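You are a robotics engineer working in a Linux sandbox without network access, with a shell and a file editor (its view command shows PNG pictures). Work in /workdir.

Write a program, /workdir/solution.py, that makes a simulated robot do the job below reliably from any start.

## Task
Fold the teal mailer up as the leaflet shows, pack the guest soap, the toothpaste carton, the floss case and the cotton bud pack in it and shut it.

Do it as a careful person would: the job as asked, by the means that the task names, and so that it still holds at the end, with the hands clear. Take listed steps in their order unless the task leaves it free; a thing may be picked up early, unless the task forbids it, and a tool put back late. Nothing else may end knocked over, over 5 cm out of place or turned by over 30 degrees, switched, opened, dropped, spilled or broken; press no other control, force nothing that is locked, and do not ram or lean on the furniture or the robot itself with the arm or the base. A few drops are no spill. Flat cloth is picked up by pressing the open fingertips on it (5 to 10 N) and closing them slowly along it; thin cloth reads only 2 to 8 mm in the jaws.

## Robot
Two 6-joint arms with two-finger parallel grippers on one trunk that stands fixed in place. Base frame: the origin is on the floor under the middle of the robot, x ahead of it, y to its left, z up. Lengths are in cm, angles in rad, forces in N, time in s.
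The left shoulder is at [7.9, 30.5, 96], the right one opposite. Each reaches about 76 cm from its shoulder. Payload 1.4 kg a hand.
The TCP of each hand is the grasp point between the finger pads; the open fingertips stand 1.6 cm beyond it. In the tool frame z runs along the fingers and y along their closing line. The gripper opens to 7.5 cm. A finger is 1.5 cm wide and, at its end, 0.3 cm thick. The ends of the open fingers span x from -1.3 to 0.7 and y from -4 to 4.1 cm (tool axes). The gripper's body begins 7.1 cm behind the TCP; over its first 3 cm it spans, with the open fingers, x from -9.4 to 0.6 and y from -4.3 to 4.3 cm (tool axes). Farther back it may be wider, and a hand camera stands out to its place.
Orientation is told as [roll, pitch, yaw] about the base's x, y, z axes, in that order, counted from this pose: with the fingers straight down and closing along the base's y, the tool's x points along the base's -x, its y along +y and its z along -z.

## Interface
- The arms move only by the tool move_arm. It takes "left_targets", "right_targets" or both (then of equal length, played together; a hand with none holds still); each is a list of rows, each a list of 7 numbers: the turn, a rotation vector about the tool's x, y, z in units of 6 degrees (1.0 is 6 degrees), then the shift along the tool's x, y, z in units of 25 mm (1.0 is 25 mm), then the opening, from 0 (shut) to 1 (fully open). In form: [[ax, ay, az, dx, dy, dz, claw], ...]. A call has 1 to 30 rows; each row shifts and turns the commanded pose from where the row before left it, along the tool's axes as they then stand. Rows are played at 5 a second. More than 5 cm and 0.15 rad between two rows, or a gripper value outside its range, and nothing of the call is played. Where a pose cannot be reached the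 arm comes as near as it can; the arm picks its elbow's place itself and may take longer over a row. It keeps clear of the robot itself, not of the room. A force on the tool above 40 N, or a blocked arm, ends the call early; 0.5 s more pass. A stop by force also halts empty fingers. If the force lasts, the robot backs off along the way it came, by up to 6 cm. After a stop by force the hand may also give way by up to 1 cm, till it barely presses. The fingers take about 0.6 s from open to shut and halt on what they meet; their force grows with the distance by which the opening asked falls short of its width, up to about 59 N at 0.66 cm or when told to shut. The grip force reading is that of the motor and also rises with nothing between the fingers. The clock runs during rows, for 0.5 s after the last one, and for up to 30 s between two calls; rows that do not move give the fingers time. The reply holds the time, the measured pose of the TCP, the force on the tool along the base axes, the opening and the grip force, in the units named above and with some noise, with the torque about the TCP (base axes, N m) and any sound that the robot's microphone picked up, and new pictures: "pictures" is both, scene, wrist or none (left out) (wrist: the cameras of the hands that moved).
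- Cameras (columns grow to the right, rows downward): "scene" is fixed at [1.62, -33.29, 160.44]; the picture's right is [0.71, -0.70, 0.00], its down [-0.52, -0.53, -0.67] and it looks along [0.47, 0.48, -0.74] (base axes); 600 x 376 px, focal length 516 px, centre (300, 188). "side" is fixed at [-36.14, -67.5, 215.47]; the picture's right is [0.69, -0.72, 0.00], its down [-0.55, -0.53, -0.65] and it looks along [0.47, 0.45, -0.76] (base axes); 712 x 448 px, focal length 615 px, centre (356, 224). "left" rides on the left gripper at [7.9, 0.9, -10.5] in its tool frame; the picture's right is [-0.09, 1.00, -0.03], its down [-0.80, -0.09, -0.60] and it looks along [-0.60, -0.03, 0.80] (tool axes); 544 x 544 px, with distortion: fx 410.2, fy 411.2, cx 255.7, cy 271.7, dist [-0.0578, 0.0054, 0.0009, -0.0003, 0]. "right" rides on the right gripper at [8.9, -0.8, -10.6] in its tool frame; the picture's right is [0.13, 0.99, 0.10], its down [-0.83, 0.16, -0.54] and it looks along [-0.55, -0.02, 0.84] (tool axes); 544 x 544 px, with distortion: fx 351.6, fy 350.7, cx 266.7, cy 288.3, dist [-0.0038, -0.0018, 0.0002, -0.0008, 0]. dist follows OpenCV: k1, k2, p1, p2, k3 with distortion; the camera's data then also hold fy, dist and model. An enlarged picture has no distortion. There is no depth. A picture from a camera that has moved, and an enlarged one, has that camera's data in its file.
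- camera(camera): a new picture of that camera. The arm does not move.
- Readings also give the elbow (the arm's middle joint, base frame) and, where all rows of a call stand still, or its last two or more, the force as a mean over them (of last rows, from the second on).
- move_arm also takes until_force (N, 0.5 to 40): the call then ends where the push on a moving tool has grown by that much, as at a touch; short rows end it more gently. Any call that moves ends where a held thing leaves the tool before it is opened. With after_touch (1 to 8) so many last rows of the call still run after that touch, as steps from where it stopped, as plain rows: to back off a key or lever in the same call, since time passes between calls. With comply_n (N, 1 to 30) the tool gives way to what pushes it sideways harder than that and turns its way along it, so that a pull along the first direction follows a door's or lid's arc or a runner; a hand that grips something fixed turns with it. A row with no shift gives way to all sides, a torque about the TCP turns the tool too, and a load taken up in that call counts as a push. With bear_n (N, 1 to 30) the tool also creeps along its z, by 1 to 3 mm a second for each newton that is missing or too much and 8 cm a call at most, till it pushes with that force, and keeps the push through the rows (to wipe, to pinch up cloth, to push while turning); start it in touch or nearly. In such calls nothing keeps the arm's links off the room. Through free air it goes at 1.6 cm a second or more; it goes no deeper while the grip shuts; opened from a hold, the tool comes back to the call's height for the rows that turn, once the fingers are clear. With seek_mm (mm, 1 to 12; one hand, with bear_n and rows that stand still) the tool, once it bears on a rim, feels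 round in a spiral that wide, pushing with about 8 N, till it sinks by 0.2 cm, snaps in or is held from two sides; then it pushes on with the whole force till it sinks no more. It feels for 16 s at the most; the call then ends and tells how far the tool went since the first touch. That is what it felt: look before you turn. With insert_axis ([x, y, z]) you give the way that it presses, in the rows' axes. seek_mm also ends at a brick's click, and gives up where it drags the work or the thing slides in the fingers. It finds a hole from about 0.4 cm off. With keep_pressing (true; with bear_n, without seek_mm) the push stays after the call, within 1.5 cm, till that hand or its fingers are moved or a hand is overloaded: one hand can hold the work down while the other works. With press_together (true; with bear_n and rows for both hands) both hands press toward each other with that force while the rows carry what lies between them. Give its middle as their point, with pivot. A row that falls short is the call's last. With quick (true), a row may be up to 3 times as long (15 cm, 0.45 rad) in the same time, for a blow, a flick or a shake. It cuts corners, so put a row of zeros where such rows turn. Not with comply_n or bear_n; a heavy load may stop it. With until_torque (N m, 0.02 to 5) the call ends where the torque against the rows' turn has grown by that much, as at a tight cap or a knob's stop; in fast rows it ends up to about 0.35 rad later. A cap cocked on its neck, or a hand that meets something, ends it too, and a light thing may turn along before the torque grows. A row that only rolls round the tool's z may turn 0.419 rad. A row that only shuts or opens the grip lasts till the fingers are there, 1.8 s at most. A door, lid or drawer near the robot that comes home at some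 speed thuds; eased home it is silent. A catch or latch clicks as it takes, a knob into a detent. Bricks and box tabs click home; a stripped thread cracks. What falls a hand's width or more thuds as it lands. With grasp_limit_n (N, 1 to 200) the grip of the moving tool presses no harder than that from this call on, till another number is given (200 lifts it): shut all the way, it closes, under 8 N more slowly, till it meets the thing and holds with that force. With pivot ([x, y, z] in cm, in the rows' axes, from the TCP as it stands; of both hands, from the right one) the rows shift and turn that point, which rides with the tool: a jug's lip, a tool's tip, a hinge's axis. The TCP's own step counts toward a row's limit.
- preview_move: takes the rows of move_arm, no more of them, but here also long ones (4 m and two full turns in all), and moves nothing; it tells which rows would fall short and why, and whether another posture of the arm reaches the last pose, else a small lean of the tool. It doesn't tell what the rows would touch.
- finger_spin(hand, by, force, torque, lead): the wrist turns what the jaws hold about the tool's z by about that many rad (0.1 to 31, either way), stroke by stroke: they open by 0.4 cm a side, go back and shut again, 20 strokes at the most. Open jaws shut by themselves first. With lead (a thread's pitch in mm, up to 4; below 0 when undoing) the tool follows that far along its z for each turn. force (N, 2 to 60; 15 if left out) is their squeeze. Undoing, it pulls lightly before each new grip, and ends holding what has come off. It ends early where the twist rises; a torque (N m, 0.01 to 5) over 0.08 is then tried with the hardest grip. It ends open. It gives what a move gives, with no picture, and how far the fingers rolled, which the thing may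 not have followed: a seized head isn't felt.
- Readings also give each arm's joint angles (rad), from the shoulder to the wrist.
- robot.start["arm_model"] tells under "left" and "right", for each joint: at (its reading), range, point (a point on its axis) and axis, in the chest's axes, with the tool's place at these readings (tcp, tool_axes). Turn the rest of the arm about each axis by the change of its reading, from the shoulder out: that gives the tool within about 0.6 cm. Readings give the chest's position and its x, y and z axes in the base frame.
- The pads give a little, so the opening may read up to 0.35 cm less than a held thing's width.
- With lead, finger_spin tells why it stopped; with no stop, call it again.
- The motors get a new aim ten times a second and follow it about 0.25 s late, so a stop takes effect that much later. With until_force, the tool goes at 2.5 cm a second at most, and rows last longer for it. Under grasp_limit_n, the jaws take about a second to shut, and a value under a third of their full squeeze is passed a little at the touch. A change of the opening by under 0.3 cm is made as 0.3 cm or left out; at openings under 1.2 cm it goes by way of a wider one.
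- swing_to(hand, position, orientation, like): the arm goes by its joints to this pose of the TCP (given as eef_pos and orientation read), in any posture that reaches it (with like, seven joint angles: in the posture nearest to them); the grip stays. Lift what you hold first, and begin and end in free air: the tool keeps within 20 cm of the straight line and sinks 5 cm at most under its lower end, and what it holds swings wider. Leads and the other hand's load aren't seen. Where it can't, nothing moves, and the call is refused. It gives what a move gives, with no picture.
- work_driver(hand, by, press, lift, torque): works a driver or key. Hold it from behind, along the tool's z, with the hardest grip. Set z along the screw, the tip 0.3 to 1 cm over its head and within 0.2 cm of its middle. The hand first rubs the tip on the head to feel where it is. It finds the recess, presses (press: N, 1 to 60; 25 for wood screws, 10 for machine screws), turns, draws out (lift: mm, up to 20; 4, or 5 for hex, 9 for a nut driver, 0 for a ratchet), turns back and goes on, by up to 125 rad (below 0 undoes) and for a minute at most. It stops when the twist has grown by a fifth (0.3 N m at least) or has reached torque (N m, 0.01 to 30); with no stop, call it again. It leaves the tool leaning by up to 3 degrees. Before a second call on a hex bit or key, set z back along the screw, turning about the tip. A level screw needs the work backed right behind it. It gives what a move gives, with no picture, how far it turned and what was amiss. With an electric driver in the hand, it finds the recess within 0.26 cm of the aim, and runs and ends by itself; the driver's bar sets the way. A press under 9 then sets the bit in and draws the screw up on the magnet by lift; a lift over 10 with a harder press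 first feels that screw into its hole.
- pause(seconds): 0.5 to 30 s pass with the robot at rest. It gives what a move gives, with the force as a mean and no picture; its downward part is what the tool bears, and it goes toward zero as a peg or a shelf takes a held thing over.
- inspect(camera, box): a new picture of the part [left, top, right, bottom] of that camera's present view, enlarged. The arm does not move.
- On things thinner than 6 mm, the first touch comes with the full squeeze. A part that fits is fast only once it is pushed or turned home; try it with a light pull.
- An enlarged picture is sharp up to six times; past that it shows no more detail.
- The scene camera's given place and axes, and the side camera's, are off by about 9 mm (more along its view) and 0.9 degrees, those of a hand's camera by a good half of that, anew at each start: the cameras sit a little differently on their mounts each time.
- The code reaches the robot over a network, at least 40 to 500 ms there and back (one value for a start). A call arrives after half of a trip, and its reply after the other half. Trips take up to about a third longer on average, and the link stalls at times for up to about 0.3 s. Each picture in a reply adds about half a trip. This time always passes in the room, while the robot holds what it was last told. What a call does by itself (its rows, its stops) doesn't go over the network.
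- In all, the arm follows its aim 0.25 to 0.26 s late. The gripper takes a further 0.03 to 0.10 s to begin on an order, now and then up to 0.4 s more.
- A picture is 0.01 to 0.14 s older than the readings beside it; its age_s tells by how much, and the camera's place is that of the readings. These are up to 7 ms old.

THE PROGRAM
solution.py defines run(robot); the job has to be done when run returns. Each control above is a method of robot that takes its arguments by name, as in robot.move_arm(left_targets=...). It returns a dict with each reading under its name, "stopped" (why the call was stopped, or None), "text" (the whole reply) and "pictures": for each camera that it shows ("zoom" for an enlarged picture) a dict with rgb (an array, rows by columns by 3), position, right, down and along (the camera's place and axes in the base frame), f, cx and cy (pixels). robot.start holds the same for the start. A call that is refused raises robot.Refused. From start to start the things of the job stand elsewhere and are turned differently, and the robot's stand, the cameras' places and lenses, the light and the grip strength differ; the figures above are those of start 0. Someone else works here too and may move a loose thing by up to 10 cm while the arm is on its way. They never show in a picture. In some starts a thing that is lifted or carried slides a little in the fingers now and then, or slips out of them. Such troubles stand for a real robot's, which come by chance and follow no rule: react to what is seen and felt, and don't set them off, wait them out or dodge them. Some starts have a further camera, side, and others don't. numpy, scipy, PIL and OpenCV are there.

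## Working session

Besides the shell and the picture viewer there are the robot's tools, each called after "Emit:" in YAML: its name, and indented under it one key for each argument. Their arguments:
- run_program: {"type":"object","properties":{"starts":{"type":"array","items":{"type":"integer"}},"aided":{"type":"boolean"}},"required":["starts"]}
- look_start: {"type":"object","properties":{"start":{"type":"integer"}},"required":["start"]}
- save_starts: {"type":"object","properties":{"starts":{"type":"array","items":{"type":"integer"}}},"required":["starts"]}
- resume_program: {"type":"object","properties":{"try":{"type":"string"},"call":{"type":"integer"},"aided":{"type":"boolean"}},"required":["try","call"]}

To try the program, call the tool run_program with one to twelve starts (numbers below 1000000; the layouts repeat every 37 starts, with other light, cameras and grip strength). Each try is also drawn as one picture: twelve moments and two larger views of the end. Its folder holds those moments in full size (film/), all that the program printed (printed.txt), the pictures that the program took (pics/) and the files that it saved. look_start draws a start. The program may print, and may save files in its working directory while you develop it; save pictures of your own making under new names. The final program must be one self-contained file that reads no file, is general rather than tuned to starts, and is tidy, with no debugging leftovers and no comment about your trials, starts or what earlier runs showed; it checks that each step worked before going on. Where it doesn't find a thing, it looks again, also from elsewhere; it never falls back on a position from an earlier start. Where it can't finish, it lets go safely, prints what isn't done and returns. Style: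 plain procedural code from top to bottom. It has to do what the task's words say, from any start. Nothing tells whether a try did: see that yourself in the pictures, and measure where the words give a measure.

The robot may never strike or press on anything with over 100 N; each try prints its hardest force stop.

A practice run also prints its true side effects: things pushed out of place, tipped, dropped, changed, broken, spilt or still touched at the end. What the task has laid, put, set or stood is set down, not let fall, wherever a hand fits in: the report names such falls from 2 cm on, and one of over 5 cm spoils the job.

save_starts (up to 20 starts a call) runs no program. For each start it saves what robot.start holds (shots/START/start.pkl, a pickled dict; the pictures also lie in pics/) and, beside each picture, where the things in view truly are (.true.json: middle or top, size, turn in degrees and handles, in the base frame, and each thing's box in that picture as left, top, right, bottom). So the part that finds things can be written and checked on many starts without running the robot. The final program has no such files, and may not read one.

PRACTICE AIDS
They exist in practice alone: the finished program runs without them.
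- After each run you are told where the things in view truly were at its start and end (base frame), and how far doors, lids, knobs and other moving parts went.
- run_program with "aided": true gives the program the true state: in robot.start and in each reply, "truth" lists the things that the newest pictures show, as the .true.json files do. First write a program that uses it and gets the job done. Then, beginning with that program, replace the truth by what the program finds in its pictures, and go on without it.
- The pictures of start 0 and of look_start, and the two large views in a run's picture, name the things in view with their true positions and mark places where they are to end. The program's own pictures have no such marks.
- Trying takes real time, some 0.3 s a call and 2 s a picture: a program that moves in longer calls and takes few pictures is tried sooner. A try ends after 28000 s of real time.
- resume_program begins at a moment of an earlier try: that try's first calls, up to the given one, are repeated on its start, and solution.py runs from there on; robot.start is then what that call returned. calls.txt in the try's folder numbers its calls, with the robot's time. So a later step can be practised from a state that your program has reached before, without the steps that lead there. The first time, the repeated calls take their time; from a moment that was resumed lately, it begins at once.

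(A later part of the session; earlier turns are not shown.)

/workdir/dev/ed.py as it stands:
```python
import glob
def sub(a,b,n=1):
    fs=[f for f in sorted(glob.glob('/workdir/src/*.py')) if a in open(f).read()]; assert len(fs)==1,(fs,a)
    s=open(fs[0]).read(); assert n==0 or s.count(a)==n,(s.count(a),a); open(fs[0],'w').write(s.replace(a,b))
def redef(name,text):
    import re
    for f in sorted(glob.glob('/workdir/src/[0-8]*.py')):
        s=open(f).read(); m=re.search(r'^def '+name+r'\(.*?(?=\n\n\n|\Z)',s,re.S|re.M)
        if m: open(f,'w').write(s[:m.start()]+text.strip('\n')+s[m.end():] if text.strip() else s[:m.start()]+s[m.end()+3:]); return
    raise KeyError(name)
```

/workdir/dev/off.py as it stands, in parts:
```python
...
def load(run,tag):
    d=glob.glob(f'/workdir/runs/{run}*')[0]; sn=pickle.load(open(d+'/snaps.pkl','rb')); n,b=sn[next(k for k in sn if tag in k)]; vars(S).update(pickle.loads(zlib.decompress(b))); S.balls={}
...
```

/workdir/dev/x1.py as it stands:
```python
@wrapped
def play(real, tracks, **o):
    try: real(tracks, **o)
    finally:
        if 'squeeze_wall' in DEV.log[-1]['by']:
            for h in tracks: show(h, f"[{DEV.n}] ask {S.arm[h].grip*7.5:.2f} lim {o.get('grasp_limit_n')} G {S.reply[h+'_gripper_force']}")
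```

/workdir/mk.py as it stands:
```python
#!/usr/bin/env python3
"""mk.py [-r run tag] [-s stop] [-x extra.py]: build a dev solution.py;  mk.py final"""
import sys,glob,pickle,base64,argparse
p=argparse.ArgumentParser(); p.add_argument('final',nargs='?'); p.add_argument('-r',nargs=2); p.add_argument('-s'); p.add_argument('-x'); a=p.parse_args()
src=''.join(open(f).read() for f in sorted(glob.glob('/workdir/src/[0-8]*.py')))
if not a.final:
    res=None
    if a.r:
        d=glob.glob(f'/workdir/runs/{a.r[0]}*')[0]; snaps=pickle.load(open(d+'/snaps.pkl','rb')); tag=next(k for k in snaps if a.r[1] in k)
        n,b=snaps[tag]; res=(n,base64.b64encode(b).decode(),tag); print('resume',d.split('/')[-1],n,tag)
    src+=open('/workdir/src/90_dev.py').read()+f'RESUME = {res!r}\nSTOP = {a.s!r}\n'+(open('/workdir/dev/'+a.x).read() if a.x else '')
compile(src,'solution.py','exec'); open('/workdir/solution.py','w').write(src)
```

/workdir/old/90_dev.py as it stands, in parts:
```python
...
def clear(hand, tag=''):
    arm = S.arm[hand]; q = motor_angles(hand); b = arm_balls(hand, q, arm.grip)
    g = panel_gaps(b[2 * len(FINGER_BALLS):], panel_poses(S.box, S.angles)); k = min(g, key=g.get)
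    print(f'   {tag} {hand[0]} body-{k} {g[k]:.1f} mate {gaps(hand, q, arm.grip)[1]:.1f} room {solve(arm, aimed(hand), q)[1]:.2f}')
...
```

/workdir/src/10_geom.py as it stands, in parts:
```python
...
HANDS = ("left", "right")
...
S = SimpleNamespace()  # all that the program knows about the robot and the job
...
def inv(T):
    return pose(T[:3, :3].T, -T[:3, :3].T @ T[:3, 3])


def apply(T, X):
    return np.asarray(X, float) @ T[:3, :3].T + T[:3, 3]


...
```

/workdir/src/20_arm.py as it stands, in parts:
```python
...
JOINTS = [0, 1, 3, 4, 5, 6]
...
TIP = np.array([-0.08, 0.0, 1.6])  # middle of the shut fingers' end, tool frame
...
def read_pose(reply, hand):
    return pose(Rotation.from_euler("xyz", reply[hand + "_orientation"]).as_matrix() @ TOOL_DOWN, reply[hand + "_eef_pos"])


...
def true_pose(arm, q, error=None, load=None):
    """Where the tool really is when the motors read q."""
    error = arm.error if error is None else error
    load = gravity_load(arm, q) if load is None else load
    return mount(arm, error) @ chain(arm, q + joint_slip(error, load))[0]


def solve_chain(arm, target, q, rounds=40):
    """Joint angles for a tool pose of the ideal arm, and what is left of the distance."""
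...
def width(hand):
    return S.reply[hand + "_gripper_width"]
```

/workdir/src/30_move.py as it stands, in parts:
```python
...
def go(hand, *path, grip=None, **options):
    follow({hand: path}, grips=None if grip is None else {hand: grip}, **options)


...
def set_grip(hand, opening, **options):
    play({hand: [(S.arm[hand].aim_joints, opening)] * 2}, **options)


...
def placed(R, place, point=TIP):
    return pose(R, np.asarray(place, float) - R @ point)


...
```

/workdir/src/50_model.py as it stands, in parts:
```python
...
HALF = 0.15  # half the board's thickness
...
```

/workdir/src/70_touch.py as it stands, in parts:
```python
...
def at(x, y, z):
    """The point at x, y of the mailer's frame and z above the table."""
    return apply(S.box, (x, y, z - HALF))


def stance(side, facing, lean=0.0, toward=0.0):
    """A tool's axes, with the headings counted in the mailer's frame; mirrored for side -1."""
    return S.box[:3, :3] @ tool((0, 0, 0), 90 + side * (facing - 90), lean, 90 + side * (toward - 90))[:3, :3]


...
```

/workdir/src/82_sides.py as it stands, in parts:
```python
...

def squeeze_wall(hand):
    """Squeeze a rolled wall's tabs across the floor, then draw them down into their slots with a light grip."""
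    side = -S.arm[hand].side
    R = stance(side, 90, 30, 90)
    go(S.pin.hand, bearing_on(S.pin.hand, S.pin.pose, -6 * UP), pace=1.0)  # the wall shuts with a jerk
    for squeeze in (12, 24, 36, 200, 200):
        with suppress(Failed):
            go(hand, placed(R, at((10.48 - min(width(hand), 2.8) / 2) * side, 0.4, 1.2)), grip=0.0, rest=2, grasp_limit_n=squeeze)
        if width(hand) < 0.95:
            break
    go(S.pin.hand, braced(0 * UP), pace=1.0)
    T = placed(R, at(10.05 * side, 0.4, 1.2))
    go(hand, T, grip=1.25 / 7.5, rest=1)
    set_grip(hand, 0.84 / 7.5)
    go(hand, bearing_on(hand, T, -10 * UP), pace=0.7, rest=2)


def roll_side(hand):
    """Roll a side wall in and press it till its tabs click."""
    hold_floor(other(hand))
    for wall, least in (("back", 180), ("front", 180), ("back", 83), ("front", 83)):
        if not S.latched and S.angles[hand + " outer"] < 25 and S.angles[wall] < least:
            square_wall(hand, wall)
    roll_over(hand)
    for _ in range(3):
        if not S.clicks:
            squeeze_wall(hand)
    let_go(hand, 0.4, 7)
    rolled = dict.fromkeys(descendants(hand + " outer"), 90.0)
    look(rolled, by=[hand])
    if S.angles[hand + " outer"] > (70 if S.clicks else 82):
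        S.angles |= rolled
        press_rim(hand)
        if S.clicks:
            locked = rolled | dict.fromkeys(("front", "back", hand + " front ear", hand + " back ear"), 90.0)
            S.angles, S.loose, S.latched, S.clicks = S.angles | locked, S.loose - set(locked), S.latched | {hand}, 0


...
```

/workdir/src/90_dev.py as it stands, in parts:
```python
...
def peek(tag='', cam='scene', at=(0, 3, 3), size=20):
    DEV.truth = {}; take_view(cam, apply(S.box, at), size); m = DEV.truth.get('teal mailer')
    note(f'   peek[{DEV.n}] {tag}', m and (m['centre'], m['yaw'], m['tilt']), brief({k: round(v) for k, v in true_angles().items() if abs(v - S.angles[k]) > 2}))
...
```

```bash
cd /workdir && python3 - <<'E'
exec(open('dev/ed.py').read())
sub('''    go(hand, T, grip=1.25 / 7.5, rest=1)
    set_grip(hand, 0.84 / 7.5)
''','''    go(hand, T, grasp_limit_n=5, rest=1)
''')
sub('''    for _ in range(3):
        if not S.clicks:
            squeeze_wall(hand)
''','''    squeeze_wall(hand)
''')
E
cat >> dev/x1.py <<'E'
FIRST = [1]
@wrapped
def squeeze_wall(real, hand):
    if not FIRST: return real(hand)
    side = -S.arm[hand].side
    go(hand, placed(stance(side, 90, 30, 90), at((10.48 - min(width(hand), 2.8) / 2) * side, 0.4, 1.2)), grip=0.0, rest=2, grasp_limit_n=12)
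@wrapped
def press_rim(real, hand):
    real(hand); peek('rim')
@wrapped
def roll_side(real, hand):
    try: real(hand)
    finally: FIRST.clear()
E
./mk.py -r 077_start18 'lock the left side#1' -s 'lift the right' -x x1.py; cat src/88_job.py src/64_track.py
```

```text
resume 077_start18 395 lock the left side#1
# ---------------------------------------------------------------- the job

def stand_back():
    """Put down what is held, let go and take the hands clear."""
    free = [hand for hand in HANDS if not is_pinning(hand)]
    steps = [partial(let_go, hand, max(0.4, S.arm[hand].grip)) for hand in free] + [partial(park, hand) for hand in (*free, *HANDS, *HANDS)]
    for step in [put_back] + steps:
        with suppress(Failed, S.robot.Refused):
            step()


def insist(what, done, step, *arguments, tries=4):
    """Do a step until it is seen to have worked."""
    trouble = "it does not come right"
    for _ in range(tries):
        if done():
            return
        try:
            step(*arguments)
        except (Failed, S.robot.Refused) as failure:
            trouble, held = failure, S.held
            stand_back()
            look({name: S.angles[name] for name in S.loose}, moved=4)
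            if held:
                find_again(held.name)
    if not done():
        raise Failed(f"could not {what}: {trouble}")


def folded_past(name, angle):
    return lambda: S.angles[name] > angle


def look_around():
    find_blank()
    survey(6)
    find_things(list(THINGS))


def lay_out():
    for name in sorted(THINGS, key=lambda name: from_shoulder(nearest_hands(name)[0], S.things[name][:3, 3])[0]):
        insist(f"set the {name} aside", partial(is_aside, name), set_aside, name, tries=9)
    look(moved=2)
    insist("lay the flat mailer straight", lambda: misplacement(*blank_place())[0] < 0.8, push_blank, tries=16)


def fold_up():
    insist("raise the front's edge", folded_past("front", 5.5), raise_front_edge)
    insist("crease the flap", folded_past("flap", 55), crease_flap)
    insist("raise the lid", folded_past("back", 40), swing_lid_up, tries=6)
    insist("fold the back wall", folded_past("back", 81), fold_back)
    insist("fold the front wall", folded_past("front", 81), fold_front)
    insist("turn the mailer", faces_robot, turn_box, tries=5)
    for hand in ("right", "left"):
        for wall in ("back", "front"):
            insist(f"fold the {hand} {wall} ear", folded_past(f"{hand} {wall} ear", 88), fold_ear, hand, wall)
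    for hand in ("left", "right"):
        insist(f"lift the {hand} side", lambda: side_edge(hand)[1] > 2.5, lift_side, hand)
        insist(f"lock the {hand} side", lambda: hand in S.latched, roll_side, hand)


def pack_things():
    for name in SLOTS:
        insist(f"pack the {name}", partial(is_packed, name), pack, name, tries=12)


def shut():
    for hand in ("right", "left"):
        insist(f"fold the {hand} wing", folded_past(hand + " wing", 89), fold_wing, hand)
    insist("crease the lid", folded_past("lid", 35), crease_lid, "right")
    insist("tuck the flap in", folded_past("lid", 68), tuck_flap, "right")  # with its flap out, the lid springs far open
    insist("shut the lid", lambda: "lid" in S.latched, press_lid, "right")


def run(robot):
    begin(robot)
    try:
        look_around()
        lay_out()
        survey(3)
        fold_up()
        pack_things()
        shut()
        print("The mailer is folded, packed and shut.")
    except (Failed, robot.Refused) as trouble:
        print(f"Not finished: {trouble}. The steps after that are not done either.")
    stand_back()
# ---------------------------------------------------------------- seeing how the mailer stands and is folded

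def descendants(name):
    return [name] + [d for child, panel in PANELS.items() if panel.parent == name for d in descendants(child)]


def panel_edges():
    """Points on all cut edges and creases, and a raster of the flat blank that tells each place's panel."""
    rows, raster = [], np.full((480, 430), 255, np.uint8)
    for k, (name, panel) in enumerate(PANELS.items()):
        cv2.fillPoly(raster, [np.round((panel.outline + (24, 13)) * 10).astype(np.int32)[:, ::-1]], k)
        for p, n in zip(*border(panel.outline)):
            if not is_tab(p) and not any(o.parent == name and within(o.outline, p + 0.4 * n) for o in PANELS.values()):
                rows.append((p, n, k, panel.parent is not None and n @ panel.way < -0.99))
    points, out, panel, crease = map(np.array, zip(*rows))
    moves = {name: np.isin(panel, [list(PANELS).index(d) for d in descendants(name)]) for name in PANELS}
    return SimpleNamespace(points=points, out=out, panel=panel, crease=crease, moves=moves, raster=raster)


EDGES = panel_edges()


def edges_in(view, box, angles, chosen=EDGES.moves["floor"]):
    """Those of some edge points that a view should show: their places, pixels, outward normals and weights."""
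    poses, eye = np.array(list(panel_poses(box, angles).values())), view.camera[:3, 3]
    bent = np.abs([angles[name] for name in PANELS])[EDGES.panel] > 35
    index = np.flatnonzero(chosen & (bent | ~EDGES.crease))
    T = poses[EDGES.panel[index]]
    X = np.einsum("nij,nj->ni", T[:, :3, :3], EDGES.points[index]) + T[:, :3, 3]
    out = np.einsum("nij,nj->ni", T[:, :3, :3], EDGES.out[index])
    facing = np.sum((eye - X) * T[:, :3, 2], 1) / np.linalg.norm(eye - X, axis=1)
    X = X + HALF * np.sign(facing)[:, None] * (T[:, :3, 2] - EDGES.crease[index, None] * out)
    near, far = ((Y - poses[:, None, :3, 3]) @ poses[:, :3, :3] for Y in (X - 0.1 * out, eye))
    share = near[..., 2:] / (near[..., 2:] - far[..., 2:] + 1e-9)
    cell = np.clip((near + share * (far - near))[..., :2] * 10 + (240, 130), 0, (479, 429)).astype(int)
    covered = ((share[..., 0] > 0) & (share[..., 0] < 1) & (EDGES.raster[cell[..., 0], cell[..., 1]] == np.arange(len(poses))[:, None])).any(0)
    uv, normals = edge_normals(view.lens, view.camera, X, np.cross(T[:, :3, 2], out), out)
    k = ~covered & (np.abs(facing) > 0.08) & ((X - eye) @ view.camera[:3, 2] > 4) & (sample(view.blocked, uv, 1.0) == 0)
    weight = np.minimum(1, np.abs(facing) / 0.3) * np.where(EDGES.crease[index], 0.5, 1)
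    return SimpleNamespace(index=index[k], places=X[k], uv=uv[k], normals=normals[k], weight=weight[k])


def edge_evidence(view, edges, reach):
    """For each edge point, how far outward the best end of a teal face lies within some pixels, and how clear it is."""
    t = np.arange(-reach - 2.5, reach + 2.6)
    uv = edges.uv[:, None] + t[None, :, None] * edges.normals[:, None]
    teal, light, free = sample(view.teal, uv), sample(view.light, uv), sample(view.blocked, uv, 1.0) == 0
    steps = (np.maximum(0, teal[:, :-3] - teal[:, 3:]) / 0.3 + np.abs(light[:, :-3] - light[:, 3:]) / 0.2) * teal[:, :-3] * free[:, 3:]
    t, k = t[:-3] + 1.5, np.arange(len(uv))
    i = 1 + np.argmax((steps * (1 - 0.45 * (t / reach) ** 2))[:, 1:-1], 1)
    a, b, c = steps[k, i - 1], steps[k, i], steps[k, i + 1]
    return t[i] + np.clip(0.5 * (a - c) / np.minimum(a - 2 * b + c, -1e-6), -1, 1), np.tanh(b * b), teal[:, 0] + ~free[:, 0]


def agreement(views, box, angles, chosen, reach):
    """How well some edges agree with the views, and how many of their points these show."""
    score = count = 0.0
    for view in views:
        edges = edges_in(view, box, angles, chosen)
        shift, clear, teal = edge_evidence(view, edges, reach)
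        score += edges.weight @ (clear * (1 - 0.5 * (shift / reach) ** 2) - 0.3 - 0.7 * (teal < 0.3))
        count += edges.weight.sum()
    return score, count


def panel_hulls(box):
    return [apply(T, np.pad(PANELS[name].outline, ((0, 0), (0, 1)))) for name, T in panel_poses(box, S.angles).items()]


def search_place(views, distance, degrees):
    """The pose within some distance and turn at which the mailer's silhouette fits the teal in the views best."""
    steps = np.arange(-distance, distance + 0.1, 1.0)
    shifts, best = np.array([(a, b, 0) for a in steps for b in steps]), (-np.inf, None)
    votes = [cv2.GaussianBlur((2 * view.teal - 1) * (1 - view.blocked), (0, 0), 4) for view in views]
    for yaw in np.linspace(-degrees, degrees, 1 + 2 * math.ceil(degrees / 4)):
        box, scores = S.box @ pose(turn(UP, yaw)), -0.2 * np.linalg.norm(shifts, axis=1)
        hulls = panel_hulls(box)
        for view, vote in zip(views, votes):
            edges = edges_in(SimpleNamespace(lens=view.lens, camera=view.camera, blocked=0 * vote), box, S.angles)
            k = np.flatnonzero(~hidden(cover(view.lens, view.camera, hulls, 0), edges.uv + 10 * edges.normals))[::2]
            uv = project(view.lens, view.camera, edges.places[k] + shifts[:, None])
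            scores = scores + (sample(vote, uv - 8 * edges.normals[k]) - sample(vote, uv + 8 * edges.normals[k])).sum(1)
        best = max(best, (scores.max(), shifted(box, shifts[scores.argmax()])), key=lambda b: b[0])
    return best[1]


def search_angle(views, box, angles, name, spread):
    """The angle of a hinge that the views agree with best, given how far it may be from the expected one."""
    chosen = EDGES.moves[name] & ~EDGES.moves["lid"] if name == "back" else EDGES.moves[name]
    step = 3 if name == "lid" or "outer" in name else 5
    trials = [a for a in S.angles[name] + step * np.arange(-60, 61) if -45 < a < 175 and abs(a - S.angles[name]) <= 2.5 * spread]
    return max(trials, key=lambda a: agreement(views, box, angles | {name: a}, chosen, 6)[0] - 4 * abs((a - S.angles[name]) / spread) ** 1.5)


def refine(views, box, angles, spreads, reaches):
    """Fit the mailer's pose, its hinges and small corrections of the cameras to the edges in the views."""
    names = list(PANELS)[1:]
    prior = np.concatenate([[2.0, 2.0, 6.0], [spreads[name] for name in names]] + [view.doubt for view in views]) ** -2.0
    total = np.zeros(len(prior))
    for reach in reaches:
        information, pull, poses = np.diag(prior), -prior * total, panel_poses(box, angles)
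        for v, view in enumerate(views):
            edges = edges_in(view, box, angles)
            shift, clear, _ = edge_evidence(view, edges, reach)
            X, J = edges.places, np.zeros((len(shift), len(prior)))
            slope = np.array([np.sum((project(view.lens, view.camera, X + d) - edges.uv) * edges.normals, 1) for d in 0.01 * np.eye(3)]).T / 0.01
            J[:, :2], J[:, 2] = slope[:, :2], np.radians(np.cross(X - box[:3, 3], slope)[:, 2])
            for j, name in enumerate(names):
                centre, axis = apply(poses[name], PANELS[name].crease), poses[name][:3, :3] @ cross(PANELS[name].way, UP)
                J[:, 3 + j] = np.radians(np.cross(X - centre, slope) @ axis) * EDGES.moves[name][edges.index]
            J[:, 19 + 6 * v:25 + 6 * v] = -np.c_[slope, np.cross(X - view.camera[:3, 3], slope)]
            weight = 0.1 * edges.weight * clear / (1 + (2.5 * shift / reach) ** 2)
            information, pull = information + J.T @ (J * weight[:, None]), pull + J.T @ (weight * shift)
        step = np.linalg.solve(information, pull)
        total += step
        box = upright(box[0, 3] + step[0], box[1, 3] + step[1], box[2, 3], yaw_of(box) + step[2])
        angles = angles | {name: angles[name] + d for name, d in zip(names, step[3:])}
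        for view, d in zip(views, step[19:].reshape(-1, 6)):
            view.camera = pose(rot(d[3:]) @ view.camera[:3, :3], view.camera[:3, 3] + d[:3])
    return box, angles


def fit_mailer(views, box, folded):
    """The pose and the angles found from a guess of the pose, and how well they agree with the views."""
    views = [SimpleNamespace(**vars(view)) for view in views]
    spreads = {name: 40.0 if name in folded else 8.0 if name in S.loose else 0.7 for name in PANELS}
    angles = dict(S.angles)
    for reaches in ((12, 9, 6), (6, 4, 3, 3)):
        for name in PANELS:
            if spreads[name] > 1:
                angles[name] = search_angle(views, box, angles, name, spreads[name])
        box, angles = refine(views, box, angles, spreads, reaches)
    score, count = agreement(views, box, angles, EDGES.moves["floor"], 3)
    return score / (count + 20), box, angles


def interpret(views, folded, moved):
    fits = [fit_mailer(views, search_place(views, moved, 3 * moved) if moved else S.box, folded)]
    if fits[0][0] < 0.3:
        fits.append(fit_mailer(views, search_place(views, 12, 40), folded))
    return max(fits, key=lambda fit: fit[0])


def sight(name, wanted):
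    """How much a camera would see of the mailer, above all of some panels."""
    lens, camera = camera_of(name)
    edges = edges_in(SimpleNamespace(lens=lens, camera=camera, blocked=robot_mask(name, lens, camera).astype(np.float32)), S.box, S.angles)
    return 0.1 * edges.weight.sum() + sum(min(30, edges.weight @ EDGES.moves[panel][edges.index]) for panel in wanted)


def mailer_view(name, margin=0.0):
    """A view of the mailer, with how far its camera may be from where it is reckoned to be."""
    corners = np.vstack(panel_hulls(S.box))
    centre = (corners.min(0) + corners.max(0)) / 2
    view = take_view(name, centre, np.linalg.norm(corners - centre, axis=1).max() + 2 + margin)
    view.doubt = np.repeat([0.12, 0.005] if name in HANDS else [0.3, 0.002], 3)
    return view


def is_pinning(hand):
    return S.pin is not None and S.pin.hand == hand


def stand_over(hand, target, distance):
    """Bring a free hand to where its camera sees a place; tell whether there was such a pose."""
    for share in (1, 0.72):
        for facing, lean in ((0, None), (0, 20), (30, 15), (-30, 15), (0, 40), (70, 0), (-70, 0)):
            T = vantage(hand, target, share * distance, facing * S.arm[hand].side, lean)
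            if fits(hand, T, 1.0, ROOMY):
                travel(hand, posture(hand, T)[0], rest=2)
                return True
    return False


def look(folded=None, moved=0, by=()):
    """See how the mailer stands and is folded. folded holds the expected angles of the hinges last worked on,
    moved tells how far it may have slid, and the hands named in by go to where they see it well."""
    folded = folded or {}
    S.angles |= folded
    S.loose |= set(folded)
    wanted = list(folded) or ["floor"]
    centre = np.mean([hull.mean(0) for name, hull in zip(PANELS, panel_hulls(S.box)) if name in ("floor", "back", *wanted[:2])], 0)
    by = [hand for hand in by if stand_over(hand, centre, 40)]
    sights = {name: sight(name, wanted) + 25 * (name in by) for name in usable_cameras() if not is_pinning(name)}
    order = sorted(sights, key=sights.get, reverse=True)
    views = [mailer_view(name, moved) for name in order[:3] if sights[name] >= 0.4 * sights[order[0]]]
    fit = interpret(views, folded, moved)
    for hand in HANDS:
        if fit[0] < 0.25 and hand not in by and not is_pinning(hand) and not S.held and stand_over(hand, centre, 45):
            views.append(mailer_view(hand))
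            fit = interpret(views, folded, moved)
    if fit[0] < 0.15:
        raise Failed("the mailer is not seen as it should be")
    S.box, S.angles = fit[1:]
```

Emit:
resume_program:
  try: "077_start18"
  call: 395
  aided: true

```text
start 18: the program ran to its end; ended at 981 s after 101 calls; force stops 1, the hardest at 40 N; side effects: none; picture: runs/080_start18/film.png
truly, at the start (base frame, cm): teal mailer middle [43.5, 0.5, 74.0], turned 145.0 degrees; guest soap middle [24.3, -39.2, 74.9], turned -38.0 degrees; teal mailer inside top [43.3, 0.2, 74.2], turned 145.0 degrees; toothpaste carton middle [40.9, 20.9, 74.9], turned -6.0 degrees; floss case middle [33.1, -50.1, 74.7], turned -22.0 degrees; cotton bud pack middle [54.2, 30.3, 74.8], turned -28.0 degrees; teal mailer right wall top middle [29.8, 10.1, 74.0], turned to 0.0 degrees (shut 90.0, open 0.0); teal mailer right inner wall middle [27.1, 12.1, 74.0], turned to 0.0 degrees (shut 90.0, open 0.0); teal mailer right outer wall middle [32.6, 8.2, 74.0], turned to -0.0 degrees (shut 90.0, open 0.0); teal mailer right front ear middle [38.3, 15.0, 74.0], turned to -0.0 degrees (shut 90.0, open 0.0); teal mailer right back ear middle [28.2, 0.5, 74.0], turned to 0.0 degrees (shut 90.0, open 0.0); teal mailer tuck flap middle [28.5, -20.9, 74.0], turned to -0.0 degrees (shut 90.0, open 0.0); teal mailer lid middle [33.4, -14.0, 74.0], turned to -0.0 degrees (shut 90.0, open 0.0); teal mailer front wall middle [48.7, 7.8, 74.0], turned to 0.0 degrees (shut 90.0, open 0.0); teal mailer right lid wing middle [23.9, -7.5, 74.0], turned to 0.0 degrees (shut 90.0, open 0.0); teal mailer back wall middle [38.4, -6.8, 74.0], turned to -0.0 degrees (shut 90.0, open 0.0)
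truly, at the end (base frame, cm): teal mailer middle [42.2, -2.4, 74.0], turned -93.0 degrees; guest soap middle [41.6, -40.9, 74.9], turned 0.0 degrees; teal mailer inside top [42.6, -2.4, 74.2], turned -93.0 degrees; toothpaste carton middle [41.1, 40.4, 74.9], turned 0.0 degrees; floss case middle [33.1, -50.1, 74.7], turned -22.0 degrees; cotton bud pack middle [55.2, 40.2, 74.8], turned -1.0 degrees; teal mailer right inner wall middle [41.2, -22.4, 74.1], turned to -0.0 degrees (shut 90.0, open 0.0)
truly, parts that move: teal mailer right wall top turns from 90 (shut) to 0 (open) degrees: 0 at the start, 0 to 0 on the way, 0 at the end; teal mailer right inner wall turns from 90 (shut) to 0 (open) degrees: 0 at the start, 0 to 0 on the way, -0 at the end; teal mailer right outer wall turns from 90 (shut) to 0 (open) degrees: -0 at the start, -0 to 0.4 on the way, 0.4 at the end; teal mailer right front ear turns from 90 (shut) to 0 (open) degrees: -0 at the start, -0 to 88 on the way, 88 at the end; teal mailer right back ear turns from 90 (shut) to 0 (open) degrees: 0 at the start, 0 to 92.1 on the way, 91.8 at the end; teal mailer tuck flap turns from 90 (shut) to 0 (open) degrees: -0 at the start, -0 to -0 on the way, -0 at the end; teal mailer lid turns from 90 (shut) to 0 (open) degrees: -0 at the start, -18.2 to -0 on the way, -18.1 at the end; teal mailer front wall turns from 90 (shut) to 0 (open) degrees: 0 at the start, 0 to 92.3 on the way, 86.7 at the end
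Not finished: could not lock the left side: a move was cut short: stopped in row 17 (right hand): the force on the tool passed its limit at 40 N (the readings are from after the stop); the commanded pose is now the measured one. The steps after that are not done either.
calls 496 pics 21 real 284 retries ['lock the left side', 'lock the left side', 'lock the left side']
```

```bash
cd /workdir && cut -c1-260 runs/080_start18/log.txt | head -80; cat src/55_room.py | sed -n '60,150p'
```

```text
   look[396-398] siscle q0.58 at 41.4,0.2,-90 moved -0.1,-0.0,-0 err 0.1,0.1,0 
== lock the left side#1: call 398 t=808.6
   look[406-408] siscle q0.56 at 41.7,0.1,-90 moved 0.1,0.3,-0 err 0.3,-0.0,-0 back=84/85
   look[416-418] lescsi q0.55 at 41.5,0.0,-90 moved 0.1,-0.1,0 err 0.1,-0.0,0 front=87/88 RfrontE=84/88
   [424] ask 0.00 lim 12 G 10.8 l tip [-9.38  0.62  1.89] lag [-0.29  0.22  0.69] F [-3.02 -3.88  7.4 ] w 2.66
   look[428-431] lescsi q0.54 at 41.4,0.0,-89 moved 0.0,-0.1,0 err 0.0,-0.1,1 RfrontE=84/88 Louter=50 Lrim=37 Linner=50
== lock the left side#2: call 431 t=864.0
  !! 435 stopped in row 18 (left hand): the held thing left the tool; the commanded pose is now the measured one []
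   [437] ask 0.00 lim None G 35.0 r tip [ 5.52 -0.05  0.68] lag [-1.31  2.48  2.54] F [ 2.38 -2.02  9.3 ] w 0.0
   [438] ask 0.00 lim 12 G 8.3 l tip [-9.44  0.1   1.26] lag [-0.36 -0.3   0.06] F [-2.04 -3.58  5.2 ] w 2.16
   [439] ask 0.00 lim 24 G 18.4 l tip [-9.98  0.13  1.22] lag [-0.58 -0.26  0.02] F [-0.33 -3.4   5.5 ] w 0.95
   [440] ask 0.00 lim 36 G 33.0 l tip [-10.04   0.17   1.25] lag [-0.04 -0.23  0.05] F [-0.11 -0.5   4.3 ] w 0.88
   [441] ask 0.00 lim None G 35.5 r tip [ 5.81 -0.22  0.52] lag [-3.44  5.71  4.95] F [ 2.08 -1.82 16.9 ] w 0.0
   [442] ask 0.00 lim 5 G 32.4 l tip [-10.04   0.17   1.25] lag [ 0.01 -0.23  0.05] F [ 0.49 -1.01  1.3 ] w 0.88
   [443] ask 0.00 lim None G 32.8 l tip [-10.07  -0.01   1.11] lag [2.08 3.39 2.81] F [-0.22 -1.6  11.7 ] w 0.88
   look[447-450] lescsi q0.50 at 42.0,-0.4,-92 moved 0.4,0.5,-2 err 0.1,-0.1,0 RfrontE=84/88 Louter=90 Lrim=83 Linner=104/109
   peek[456] rim ([41.0, -0.5, 74.0], -92.0, 0) Lrim=70 RfrontE=88 Linner=109 LfrontE=90 LbackE=90
== lock the left side#3: call 456 t=910.1
   [461] ask 0.00 lim None G 35.0 r tip [ 5.55 -0.3   0.69] lag [-1.03  2.51  2.54] F [ 3.35 -1.6  10.  ] w 0.0
   [462] ask 0.00 lim 12 G 0.1 l tip [-12.3    0.57   3.12] lag [-3.22  0.18  1.92] F [-4.56 -1.53 10.8 ] w 1.56
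   [463] ask 0.00 lim 24 G 35.4 l tip [-11.53   0.82   2.69] lag [-1.83  0.43  1.49] F [-4.56 -1.43  9.1 ] w 0.0
   [464] ask 0.00 lim None G 36.1 r tip [ 5.73 -0.43  0.55] lag [-3.4   5.69  4.99] F [ 1.81 -0.45 17.8 ] w 0.0
   [465] ask 0.00 lim 5 G 35.1 l tip [-11.57   0.9    2.65] lag [-1.52  0.51  1.44] F [-4.42 -2.93  8.  ] w 0.0
   [466] ask 0.00 lim None G 35.1 l tip [-12.49   0.22   1.09] lag [-0.44  3.78  2.93] F [-4.88  2.56 11.5 ] w 0.0
   look[470-473] lescsi q0.55 at 42.2,-1.1,-92 moved 0.7,0.2,-0 err -0.0,-0.2,0 LfrontE=88/92 Louter=52 Lrim=40 Linner=69
== lock the left side#4: call 473 t=937.9
  !! 477 stopped in row 17 (right hand): the force on the tool passed its limit at 40 N (the readings are from after the stop); the commanded pose is now the measured one []
  FAILED 477 Failed('a move was cut short: stopped in row 17 (right hand): the force on the tool passed its limit at 40 N (the readings are from after the stop); the commanded pose is now the measured one') ['roll_side:2452', 'roll_side:2032', 'roll_over:2005'
   look[487-488] sisc q0.55 at 43.3,-2.1,-93 moved 1.0,1.1,-1 err 0.2,0.0,0 front=87 back=84 lid=-16 flap=66 RfrontE=88 RbackE=92 LfrontE=93 LbackE=97 Louter=51 Lrim=34 Linner=84

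def body_gap(hand, q, opening):
    """How far the robot takes an arm to be from the plate that the arms stand on, and from the arms' feet."""
    x, y, z, radius = arm_balls(hand, q, opening, ideal=True)[:-6].T
    plate = np.array([x - 16.4, np.abs(y) - 43, z - 85.8])
    foot = np.sqrt((x - 6) ** 2 + (np.abs(y) - 30.5) ** 2 + np.maximum(z - 101, 0) ** 2) - 6.5
    return (np.minimum(np.linalg.norm(np.maximum(plate, 0), axis=0) + np.minimum(plate.max(0), 0), foot) - radius).min()


def gaps(hand, q, opening):
    """How far an arm is from the mailer, the other arm, the things on the table, the leaflet and the robot's body."""
    balls = arm_balls(hand, q, opening)
    near = balls[:-6]
    return np.array([min(panel_gaps(near, panel_poses(S.box, S.angles)).values()),
                     ball_gap(balls, standing_balls(other(hand))),
                     (near[:, 2] - near[:, 3]).min() - S.table - 2.5,
                     (np.maximum(62 - near[:, 0], near[:, 2] - S.table - 34) - near[:, 3]).min(),
                     body_gap(hand, q, opening)])


def free_way(hand, begin, end, opening, need):
    count = 2 + int(np.abs((end - begin) * (45, 45, 35, 25, 20, 13)).max() / 2.5)
    return all((gaps(hand, begin + (end - begin) * t, opening) >= need).all()
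               for t in sorted(np.linspace(0, 1, count + 1)[1:-1], key=lambda t: abs(t - 0.5)))


def travel(hand, goal, grip=None, rest=0):
    """Move a hand to motor angles on a way that is clear of everything."""
    arm, rng = S.arm[hand], np.random.default_rng(0)
    begin, opening = arm.aim_joints, arm.grip if grip is None else grip
    wide = max(opening, arm.grip)
    need = np.minimum((2, 4, 2, 2, 2.5), np.minimum(gaps(hand, begin, wide), gaps(hand, goal, wide)) - 0.3)
    ways = [[goal]]
    for spread in np.repeat([0.15, 0.3, 0.5], 40):
        lifted = [np.clip(q + rng.normal((-0.4 * spread, -spread, 0, 0, 0, 0), spread), *(arm.limits + (0.05, -0.05)).T) for q in (begin, goal)]
        ways += [[(lifted[0] + lifted[1]) / 2, goal], lifted + [goal]]
    for way in ways:
        if all(q[2] > 0.45 and (gaps(hand, q, wide) >= need).all() for q in way[:-1]) and all(
                free_way(hand, a, b, wide, need) for a, b in zip([begin] + way, way)):
            track = [q for a, b in zip([begin] + way, way) for q in joint_track(arm, a, b)] + [goal] * rest
            play({hand: [(q, opening) for q in track]})
            return
    raise Failed(f"there is no clear way for the {hand} arm")


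def fits(hand, target, opening=1.0, need=(-9, 3.0, -9, -99, 1.2)):
    """Whether an arm reaches a pose and keeps some gaps there."""
    q, room = posture(hand, target)
    return room > 0.04 and (gaps(hand, q, opening) >= need).all()


def reach(hand, target, grip=None, back=5.0):
    """Bring a hand to a pose; it comes the last centimetres along its fingers."""
    before = target @ pose(p=(0, 0, -back))
    if not fits(hand, before, S.arm[hand].grip if grip is None else grip, (-0.5, 0.5, -9, -99, 0)):
        raise Failed(f"the {hand} hand cannot get to {np.round(target[:3, 3], 1)}")
    travel(hand, posture(hand, before)[0], grip, rest=2 * (back == 0))
    if back:
        go(hand, target, pace=1.5)


def withdraw(hand, back=5.0, grip=None):
    """Draw a hand back along its fingers, as far as the arm allows."""
    arm, T = S.arm[hand], where(hand)
    while back > 0 and solve(arm, T @ pose(p=(0, 0, -back)), arm.aim_joints)[1] < 0:
        back -= 1
    go(hand, T @ pose(p=(0, 0, -max(back, 0))), pace=1.5, grip=grip)


def let_go(hand, opening=0.4, back=6.0):
    go(hand, where(hand))
    set_grip(hand, opening, grasp_limit_n=200)
    withdraw(hand, back)


def park_joints(hand):
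    side = S.arm[hand].side
    return posture(hand, tool((13, 50 * side, 93), 75 * side))[0]


def park(*hands):
    """Take the hands out of the way; one that holds the mailer down goes last."""
    for hand in sorted(hands, key=is_pinning):
        if is_pinning(hand):
            unpin()
        if np.abs(park_joints(hand) - S.arm[hand].aim_joints).max() > 0.1:
            travel(hand, park_joints(hand))
        if hand in S.adrift:
            renew_aim(hand)
```

View /workdir/runs/080_start18/film.png

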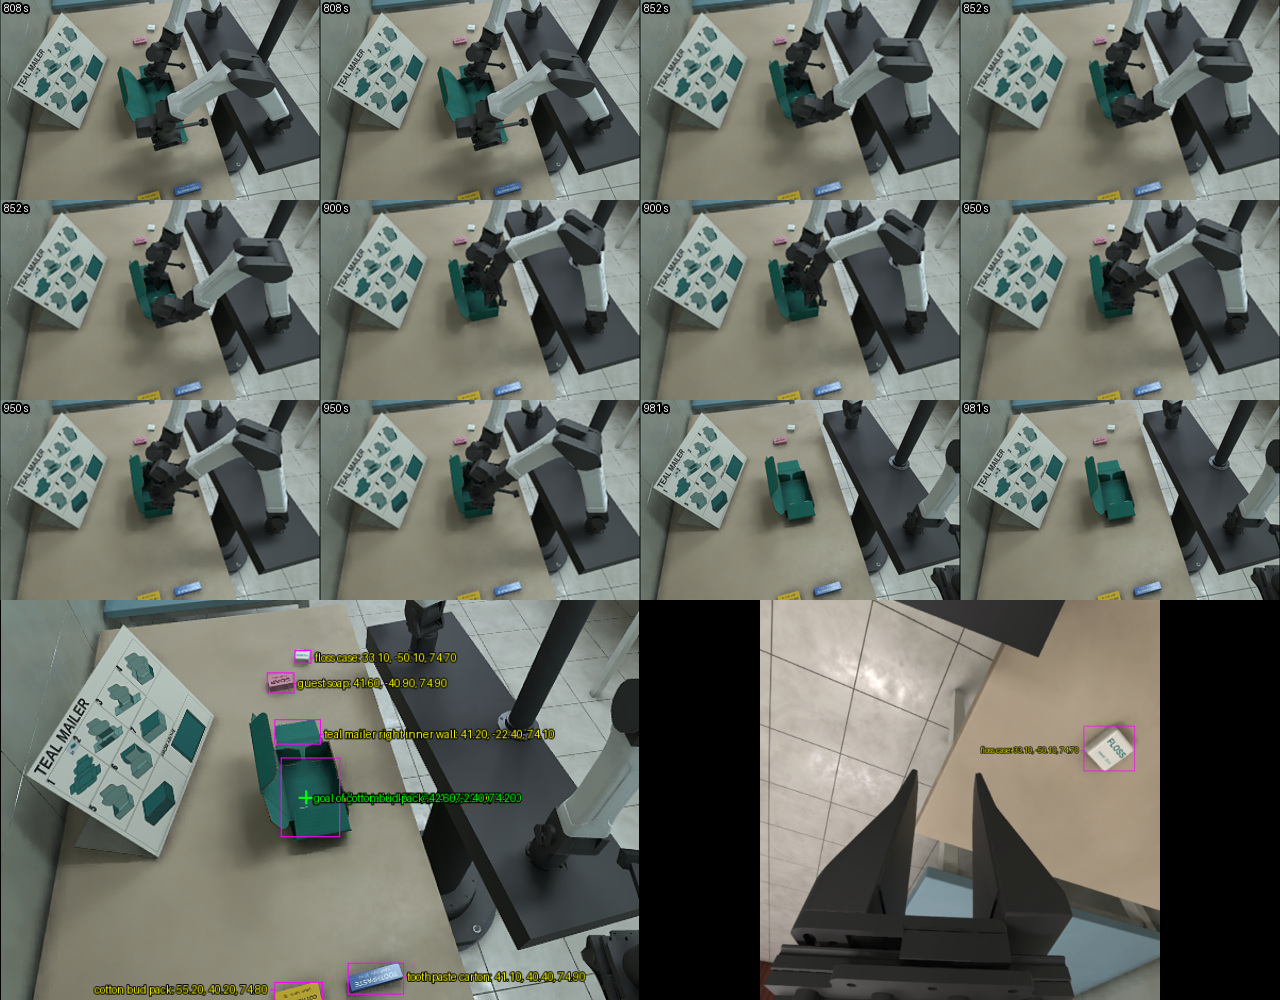

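```bash
cd /workdir && cat dev/trace.py; python3 dev/trace.py 080_start18 left 451 455; echo; python3 dev/trace.py 079_start18 left 451 455; grep -n "outer\|lock" runs/077_start18/log.txt | cut -c1-200; cat src/50_model.py | head -60
```

```text
exec(open('/workdir/dev/off.py').read())
d=sorted(glob.glob(f'/workdir/runs/{sys.argv[1]}*'))[-1]; L=pickle.load(open(d+'/log.pkl','rb'))
h=sys.argv[2]; a,b=int(sys.argv[3]),int(sys.argv[4])
sts=[e for e in L if 'state' in e]
for e in L:
    if not a<=e['n']<=b or e['name'] not in('move_arm','pause'): continue
    st=pickle.loads(zlib.decompress(([x for x in sts if x['n']>=e['n']] or sts[-1:])[0]['state'])); arm=st['arm'][h]; r=e['last']; B=st['box']
    q=solve_chain(arm,read_pose(r,h),np.array(r[h+'_joint angles'])[JOINTS])[0]
    T,A=true_pose(arm,q),true_pose(arm,e['aim'][h]); t=apply(T,TIP)
    print(e['n'],e['by'].split('>',1)[-1][-30:],'tip',apply(inv(B),t)+[0,0,HALF],'lag',B[:3,:3].T@(t-apply(A,TIP)),'F',(B[:3,:3].T@r[h+'_ft_force']).round(),'w',r[h+'_gripper_width'])
451 ess_rim>press_rim>reach>travel tip [-9.66 -0.57  9.69] lag [0.04 0.12 0.2 ] F [ 1.  3. -0.] w 0.0
452 e>press_rim>press_rim>reach>go tip [-9.51 -0.01  7.8 ] lag [ 0.19 -0.    0.19] F [-0. -1.  1.] w 0.0
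453 ll_side>press_rim>press_rim>go tip [-9.41 -0.03  6.73] lag [0.64 1.15 1.4 ] F [0. 0. 5.] w 0.0
454 ll_side>press_rim>press_rim>go tip [-9.53 -0.67  6.07] lag [2.7  7.32 6.26] F [ 1. -0. 23.] w 0.0
455 ll_side>press_rim>press_rim>go tip [-9.47 -0.21  9.22] lag [ 0.23 -0.21 -0.39] F [-0.  0. -1.] w 0.0

451 ll_side>press_rim>reach>travel tip [-9.65 -0.05  9.82] lag [0.05 0.63 0.33] F [2. 2. 0.] w 0.0
452 roll_side>press_rim>reach>go tip [-9.47  0.38  7.93] lag [0.23 0.39 0.33] F [ 0. -0.  0.] w 0.0
453 roll_side>press_rim>go tip [-9.43  0.2   6.62] lag [0.63 1.34 1.27] F [ 1. -0.  4.] w 0.0
454 roll_side>press_rim>go tip [-9.53 -0.4   5.99] lag [2.76 7.31 6.02] F [-0.  1. 23.] w 0.0
455 roll_side>press_rim>go tip [-9.6   0.07  9.3 ] lag [ 0.1   0.07 -0.3 ] F [-1. -1.  0.] w 0.0
59:== lock the left side#1: call 395 t=808.0
63:   look[443-446] silesc q0.53 at 41.9,-1.1,-91 moved 1.1,0.2,-1 err 0.1,-0.1,0 LfrontE=84/90 LbackE=85/90 Louter=90/90 Lrim=77/70 Linner=110/109
68:== lock the right side#1: call 474 t=944.4
69:   look[491-494] scrisi q0.51 at 42.3,-0.3,-91 moved -1.1,0.2,0 err 0.2,-0.0,0 RfrontE=81/90 RbackE=99/90 Router=90/90 Rrim=93/70 Rinner=94/109
83:   look[557-560] riscsi q0.45 at 42.3,-0.3,-91 moved 0.0,0.1,0 err 0.0,0.0,0 RbackE=90/86 Router=90/51 Rrim=90/52 Rinner=90/63 Lrim=87/70
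91:   look[584-587] riscsi q0.40 at 42.4,-0.4,-90 moved 0.0,-0.0,-0 err 0.1,0.0,-0 RbackE=90/86 Router=94/51 Rrim=89/52 Rinner=89/63 Lrim=87/70
96:   look[620-621] risc q0.30 at 42.4,0.6,-88 moved -0.7,0.4,3 err 0.3,0.0,-1 lid=-12 Rrim=89/53 Rinner=89/64 Rwing=37/38 Louter=90/51 Lrim=87/54 Linner=88/63
98:   look[631-632] sisc q0.32 at 42.3,0.2,-89 moved -0.2,1.3,1 err 0.3,-0.1,0 Rinner=89/64 Louter=91/51 Lrim=87/54 Linner=88/63
99:   look[639-640] risc q0.26 at 43.0,0.3,-89 moved -0.1,0.7,-0 err 1.0,-0.0,0 back=84/73 Rrim=89/51 Rinner=89/62 Rwing=31/34 Louter=91/50 Lrim=87/53 Linner=88/61
101:   look[650-651] sisc q0.28 at 41.4,0.4,-86 moved -0.4,0.4,4 err 0.8,-0.3,0 front=87/72 back=82/73 Rinner=89/62 Louter=91/50 Lrim=87/52 Linner=88/61
103:   look[670-675] siscleri q0.23 at 38.8,4.4,-80 moved -4.2,-2.3,6 err -0.0,0.0,-1 front=83/72 lid=-20/-16 flap=71/70 Router=97/50 Rrim=90/51 Rinner=90/62 Rwing=46/46 Louter=93/50 Lrim=87/52 Linner
105:   look[682-683] sisc q0.34 at 38.9,4.2,-79 moved -4.2,-2.1,11 err 0.2,-0.2,-0 front=83/70 Rinner=90/62 Louter=93/50 Lrim=87/52 Linner=88/61
107:   look[703-704] sisc q0.28 at 37.7,7.5,-70 moved -3.5,-0.5,9 err 0.2,0.1,-0 lid=-19 flap=70 Rwing=45 Louter=94/50 Lrim=86/52 Linner=87/61
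# ---------------------------------------------------------------- the mailer
# Its frame lies in the middle of the floor panel: x to its right, y to its back, z up.

HALF = 0.15  # half the board's thickness


def mirrored(points):
    return points + [(-x, y) for x, y in points[::-1]]


def cut_panels():
    """For each panel: its parent, a point of its crease, the way it extends from there, and its outline when flat."""
    panels = {
        "floor": (None, (0, 0), (0, 1), mirrored([(10.33, -5.9), (10.33, 5.9)])),
        "front": ("floor", (0, -5.9), (0, -1), mirrored([(0.55, -11.05), (0.95, -11.45), (1.1, -12.0), (10.12, -12.0), (10.12, -5.9)])),
        "back": ("floor", (0, 5.9), (0, 1), mirrored([(10.12, 5.9), (10.12, 12.0)])),
        "lid": ("back", (0, 12.0), (0, 1), mirrored([(9.34, 12.0), (9.34, 23.53)])),
        "flap": ("lid", (0, 23.45), (0, 1), mirrored([(8.82, 23.45), (8.82, 26.8), (8.65, 27.64), (8.18, 28.36), (7.46, 28.83), (6.62, 29.0)]))}
    ear = [(9.98, 6.23), (15.17, 6.23), (15.59, 6.64), (15.59, 10.24), (13.1, 11.62), (9.98, 11.85)]
    wing = [(9.2, 12.28), (9.95, 12.38), (11.0, 12.86), (12.0, 13.68), (12.85, 14.65), (13.7, 15.85), (14.49, 17.17), (14.49, 21.0), (9.2, 22.9)]
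    for side, s in (("right ", 1), ("left ", -1)):
        for name, parent, crease, outline in (
                ("front ear", "front", 9.98, [(x, -y) for x, y in ear]), ("back ear", "back", 9.98, ear),
                ("outer", "floor", 10.33, [(10.33, -6.04), (16.58, -6.04), (16.58, 6.04), (10.33, 6.04)]),
                ("rim", side + "outer", 16.42, [(16.42, -5.66), (17.1, -5.64), (17.1, 5.64), (16.42, 5.66)]),
                ("inner", side + "rim", 17.1, [(17.1, -5.64), (23.16, -5.34), (23.16, 5.34), (17.1, 5.64)]),
                ("wing", "lid", 9.2, wing)):
            panels[side + name] = (parent, (s * crease, 0), (s, 0), [(s * x, y) for x, y in outline])
    return {name: SimpleNamespace(parent=parent, crease=np.array([*crease, 0.0]), way=np.array([*way, 0.0]), outline=np.array(outline, float))
            for name, (parent, crease, way, outline) in panels.items()}


PANELS = cut_panels()


def panel_poses(box, angles):
    """For each panel, the pose that takes its flat coordinates to the base frame."""
    poses = {}
    for name, panel in PANELS.items():
        R = turn(cross(panel.way, UP), angles.get(name, 0.0))
        poses[name] = poses[panel.parent] @ pose(R, panel.crease - R @ panel.crease) if panel.parent else box
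    return poses


def border(outline, gap=0.5):
    """Points along an outline, with the outward direction at each."""
    sign = np.sign(np.sum(outline[:, 0] * np.roll(outline[:, 1], -1) - outline[:, 1] * np.roll(outline[:, 0], -1)))
    points, normals = [], []
    for a, b in zip(outline, np.roll(outline, -1, 0)):
        count = max(1, int(np.linalg.norm(b - a) / gap))
        points += [(*(a + (i + 0.5) / count * (b - a)), 0.0) for i in range(count)]
        normals += [sign * unit([b[1] - a[1], a[0] - b[0], 0])] * count
    return np.array(points), np.array(normals)


def within(outline, point):
    return cv2.pointPolygonTest(outline.astype(np.float32), (float(point[0]), float(point[1])), False) >= 0


def is_tab(point):
```

```bash
cd /workdir && cat > dev/rs4.py <<'E'
exec(open('/workdir/dev/off.py').read())
for d in sorted(glob.glob(f'/workdir/runs/{sys.argv[1]}')):
    L=pickle.load(open(d+'/log.pkl','rb')); sts=[e for e in L if 'state' in e]; out=[]
    for i,e in enumerate(L):
        if e['name']=='move_arm' and (e['by'].endswith('roll_side>go') or e['by'].endswith('roll_over>go')):
            for h in HANDS:
                r=e['last']
                if 3.2<r[h+'_gripper_width']<3.9:
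                    st=pickle.loads(zlib.decompress([x for x in sts if x['n']<=e['n']][-1]['state'])); arm=st['arm'][h]
                    q=solve_chain(arm,read_pose(r,h),np.array(r[h+'_joint angles'])[JOINTS])[0]
                    out.append(str((apply(inv(st['box']),apply(true_pose(arm,q),TIP))+[0,0,HALF]).round(1)))
    if out: print(d[14:],*out)
E
python3 dev/rs4.py '07[6-7]*'
```

```text
076_start0 [-8.7  0.3  2.1] [9.  0.3 2.1] [8.8 0.1 1.6]
076_start1 [-8.6  0.1  2. ] [8.9 0.3 1.9]
076_start10 [-8.8  0.9  2.1] [8.7 0.2 2.6] [ 8.1 -0.1  6.2] [8.1 0.  6.3] [ 8.2 -0.1  6.5]
076_start11 [-8.8  0.4  2. ] [8.8 0.3 2.1]
076_start14 [-8.7  0.3  2. ] [8.8 0.  2.1]
076_start16 [-8.7  0.4  2.1] [8.8 0.2 2.2]
076_start4 [-8.8  0.4  2. ] [8.5 0.5 2. ]
076_start8 [-8.8  0.6  1.7] [9.  0.2 2. ]
077_start10 [-8.8  0.4  2. ] [ 8.7 -0.2  1.8]
077_start15 [-8.5  0.5  1.9]
077_start17 [-8.9  0.2  1.9] [8.7 0.3 1.8]
077_start18 [-8.7  0.6  2.1] [8.7 0.4 2.2]
077_start19 [-8.8  0.3  1.9] [8.7 0.2 2.2]
077_start2 [-8.9  0.1  2.1] [8.6 0.1 2. ]
077_start5 [-8.6  0.7  1.7] [8.9 0.7 2.1]
077_start9 [-8.8  0.3  2. ] [8.7 0.4 2. ]
```

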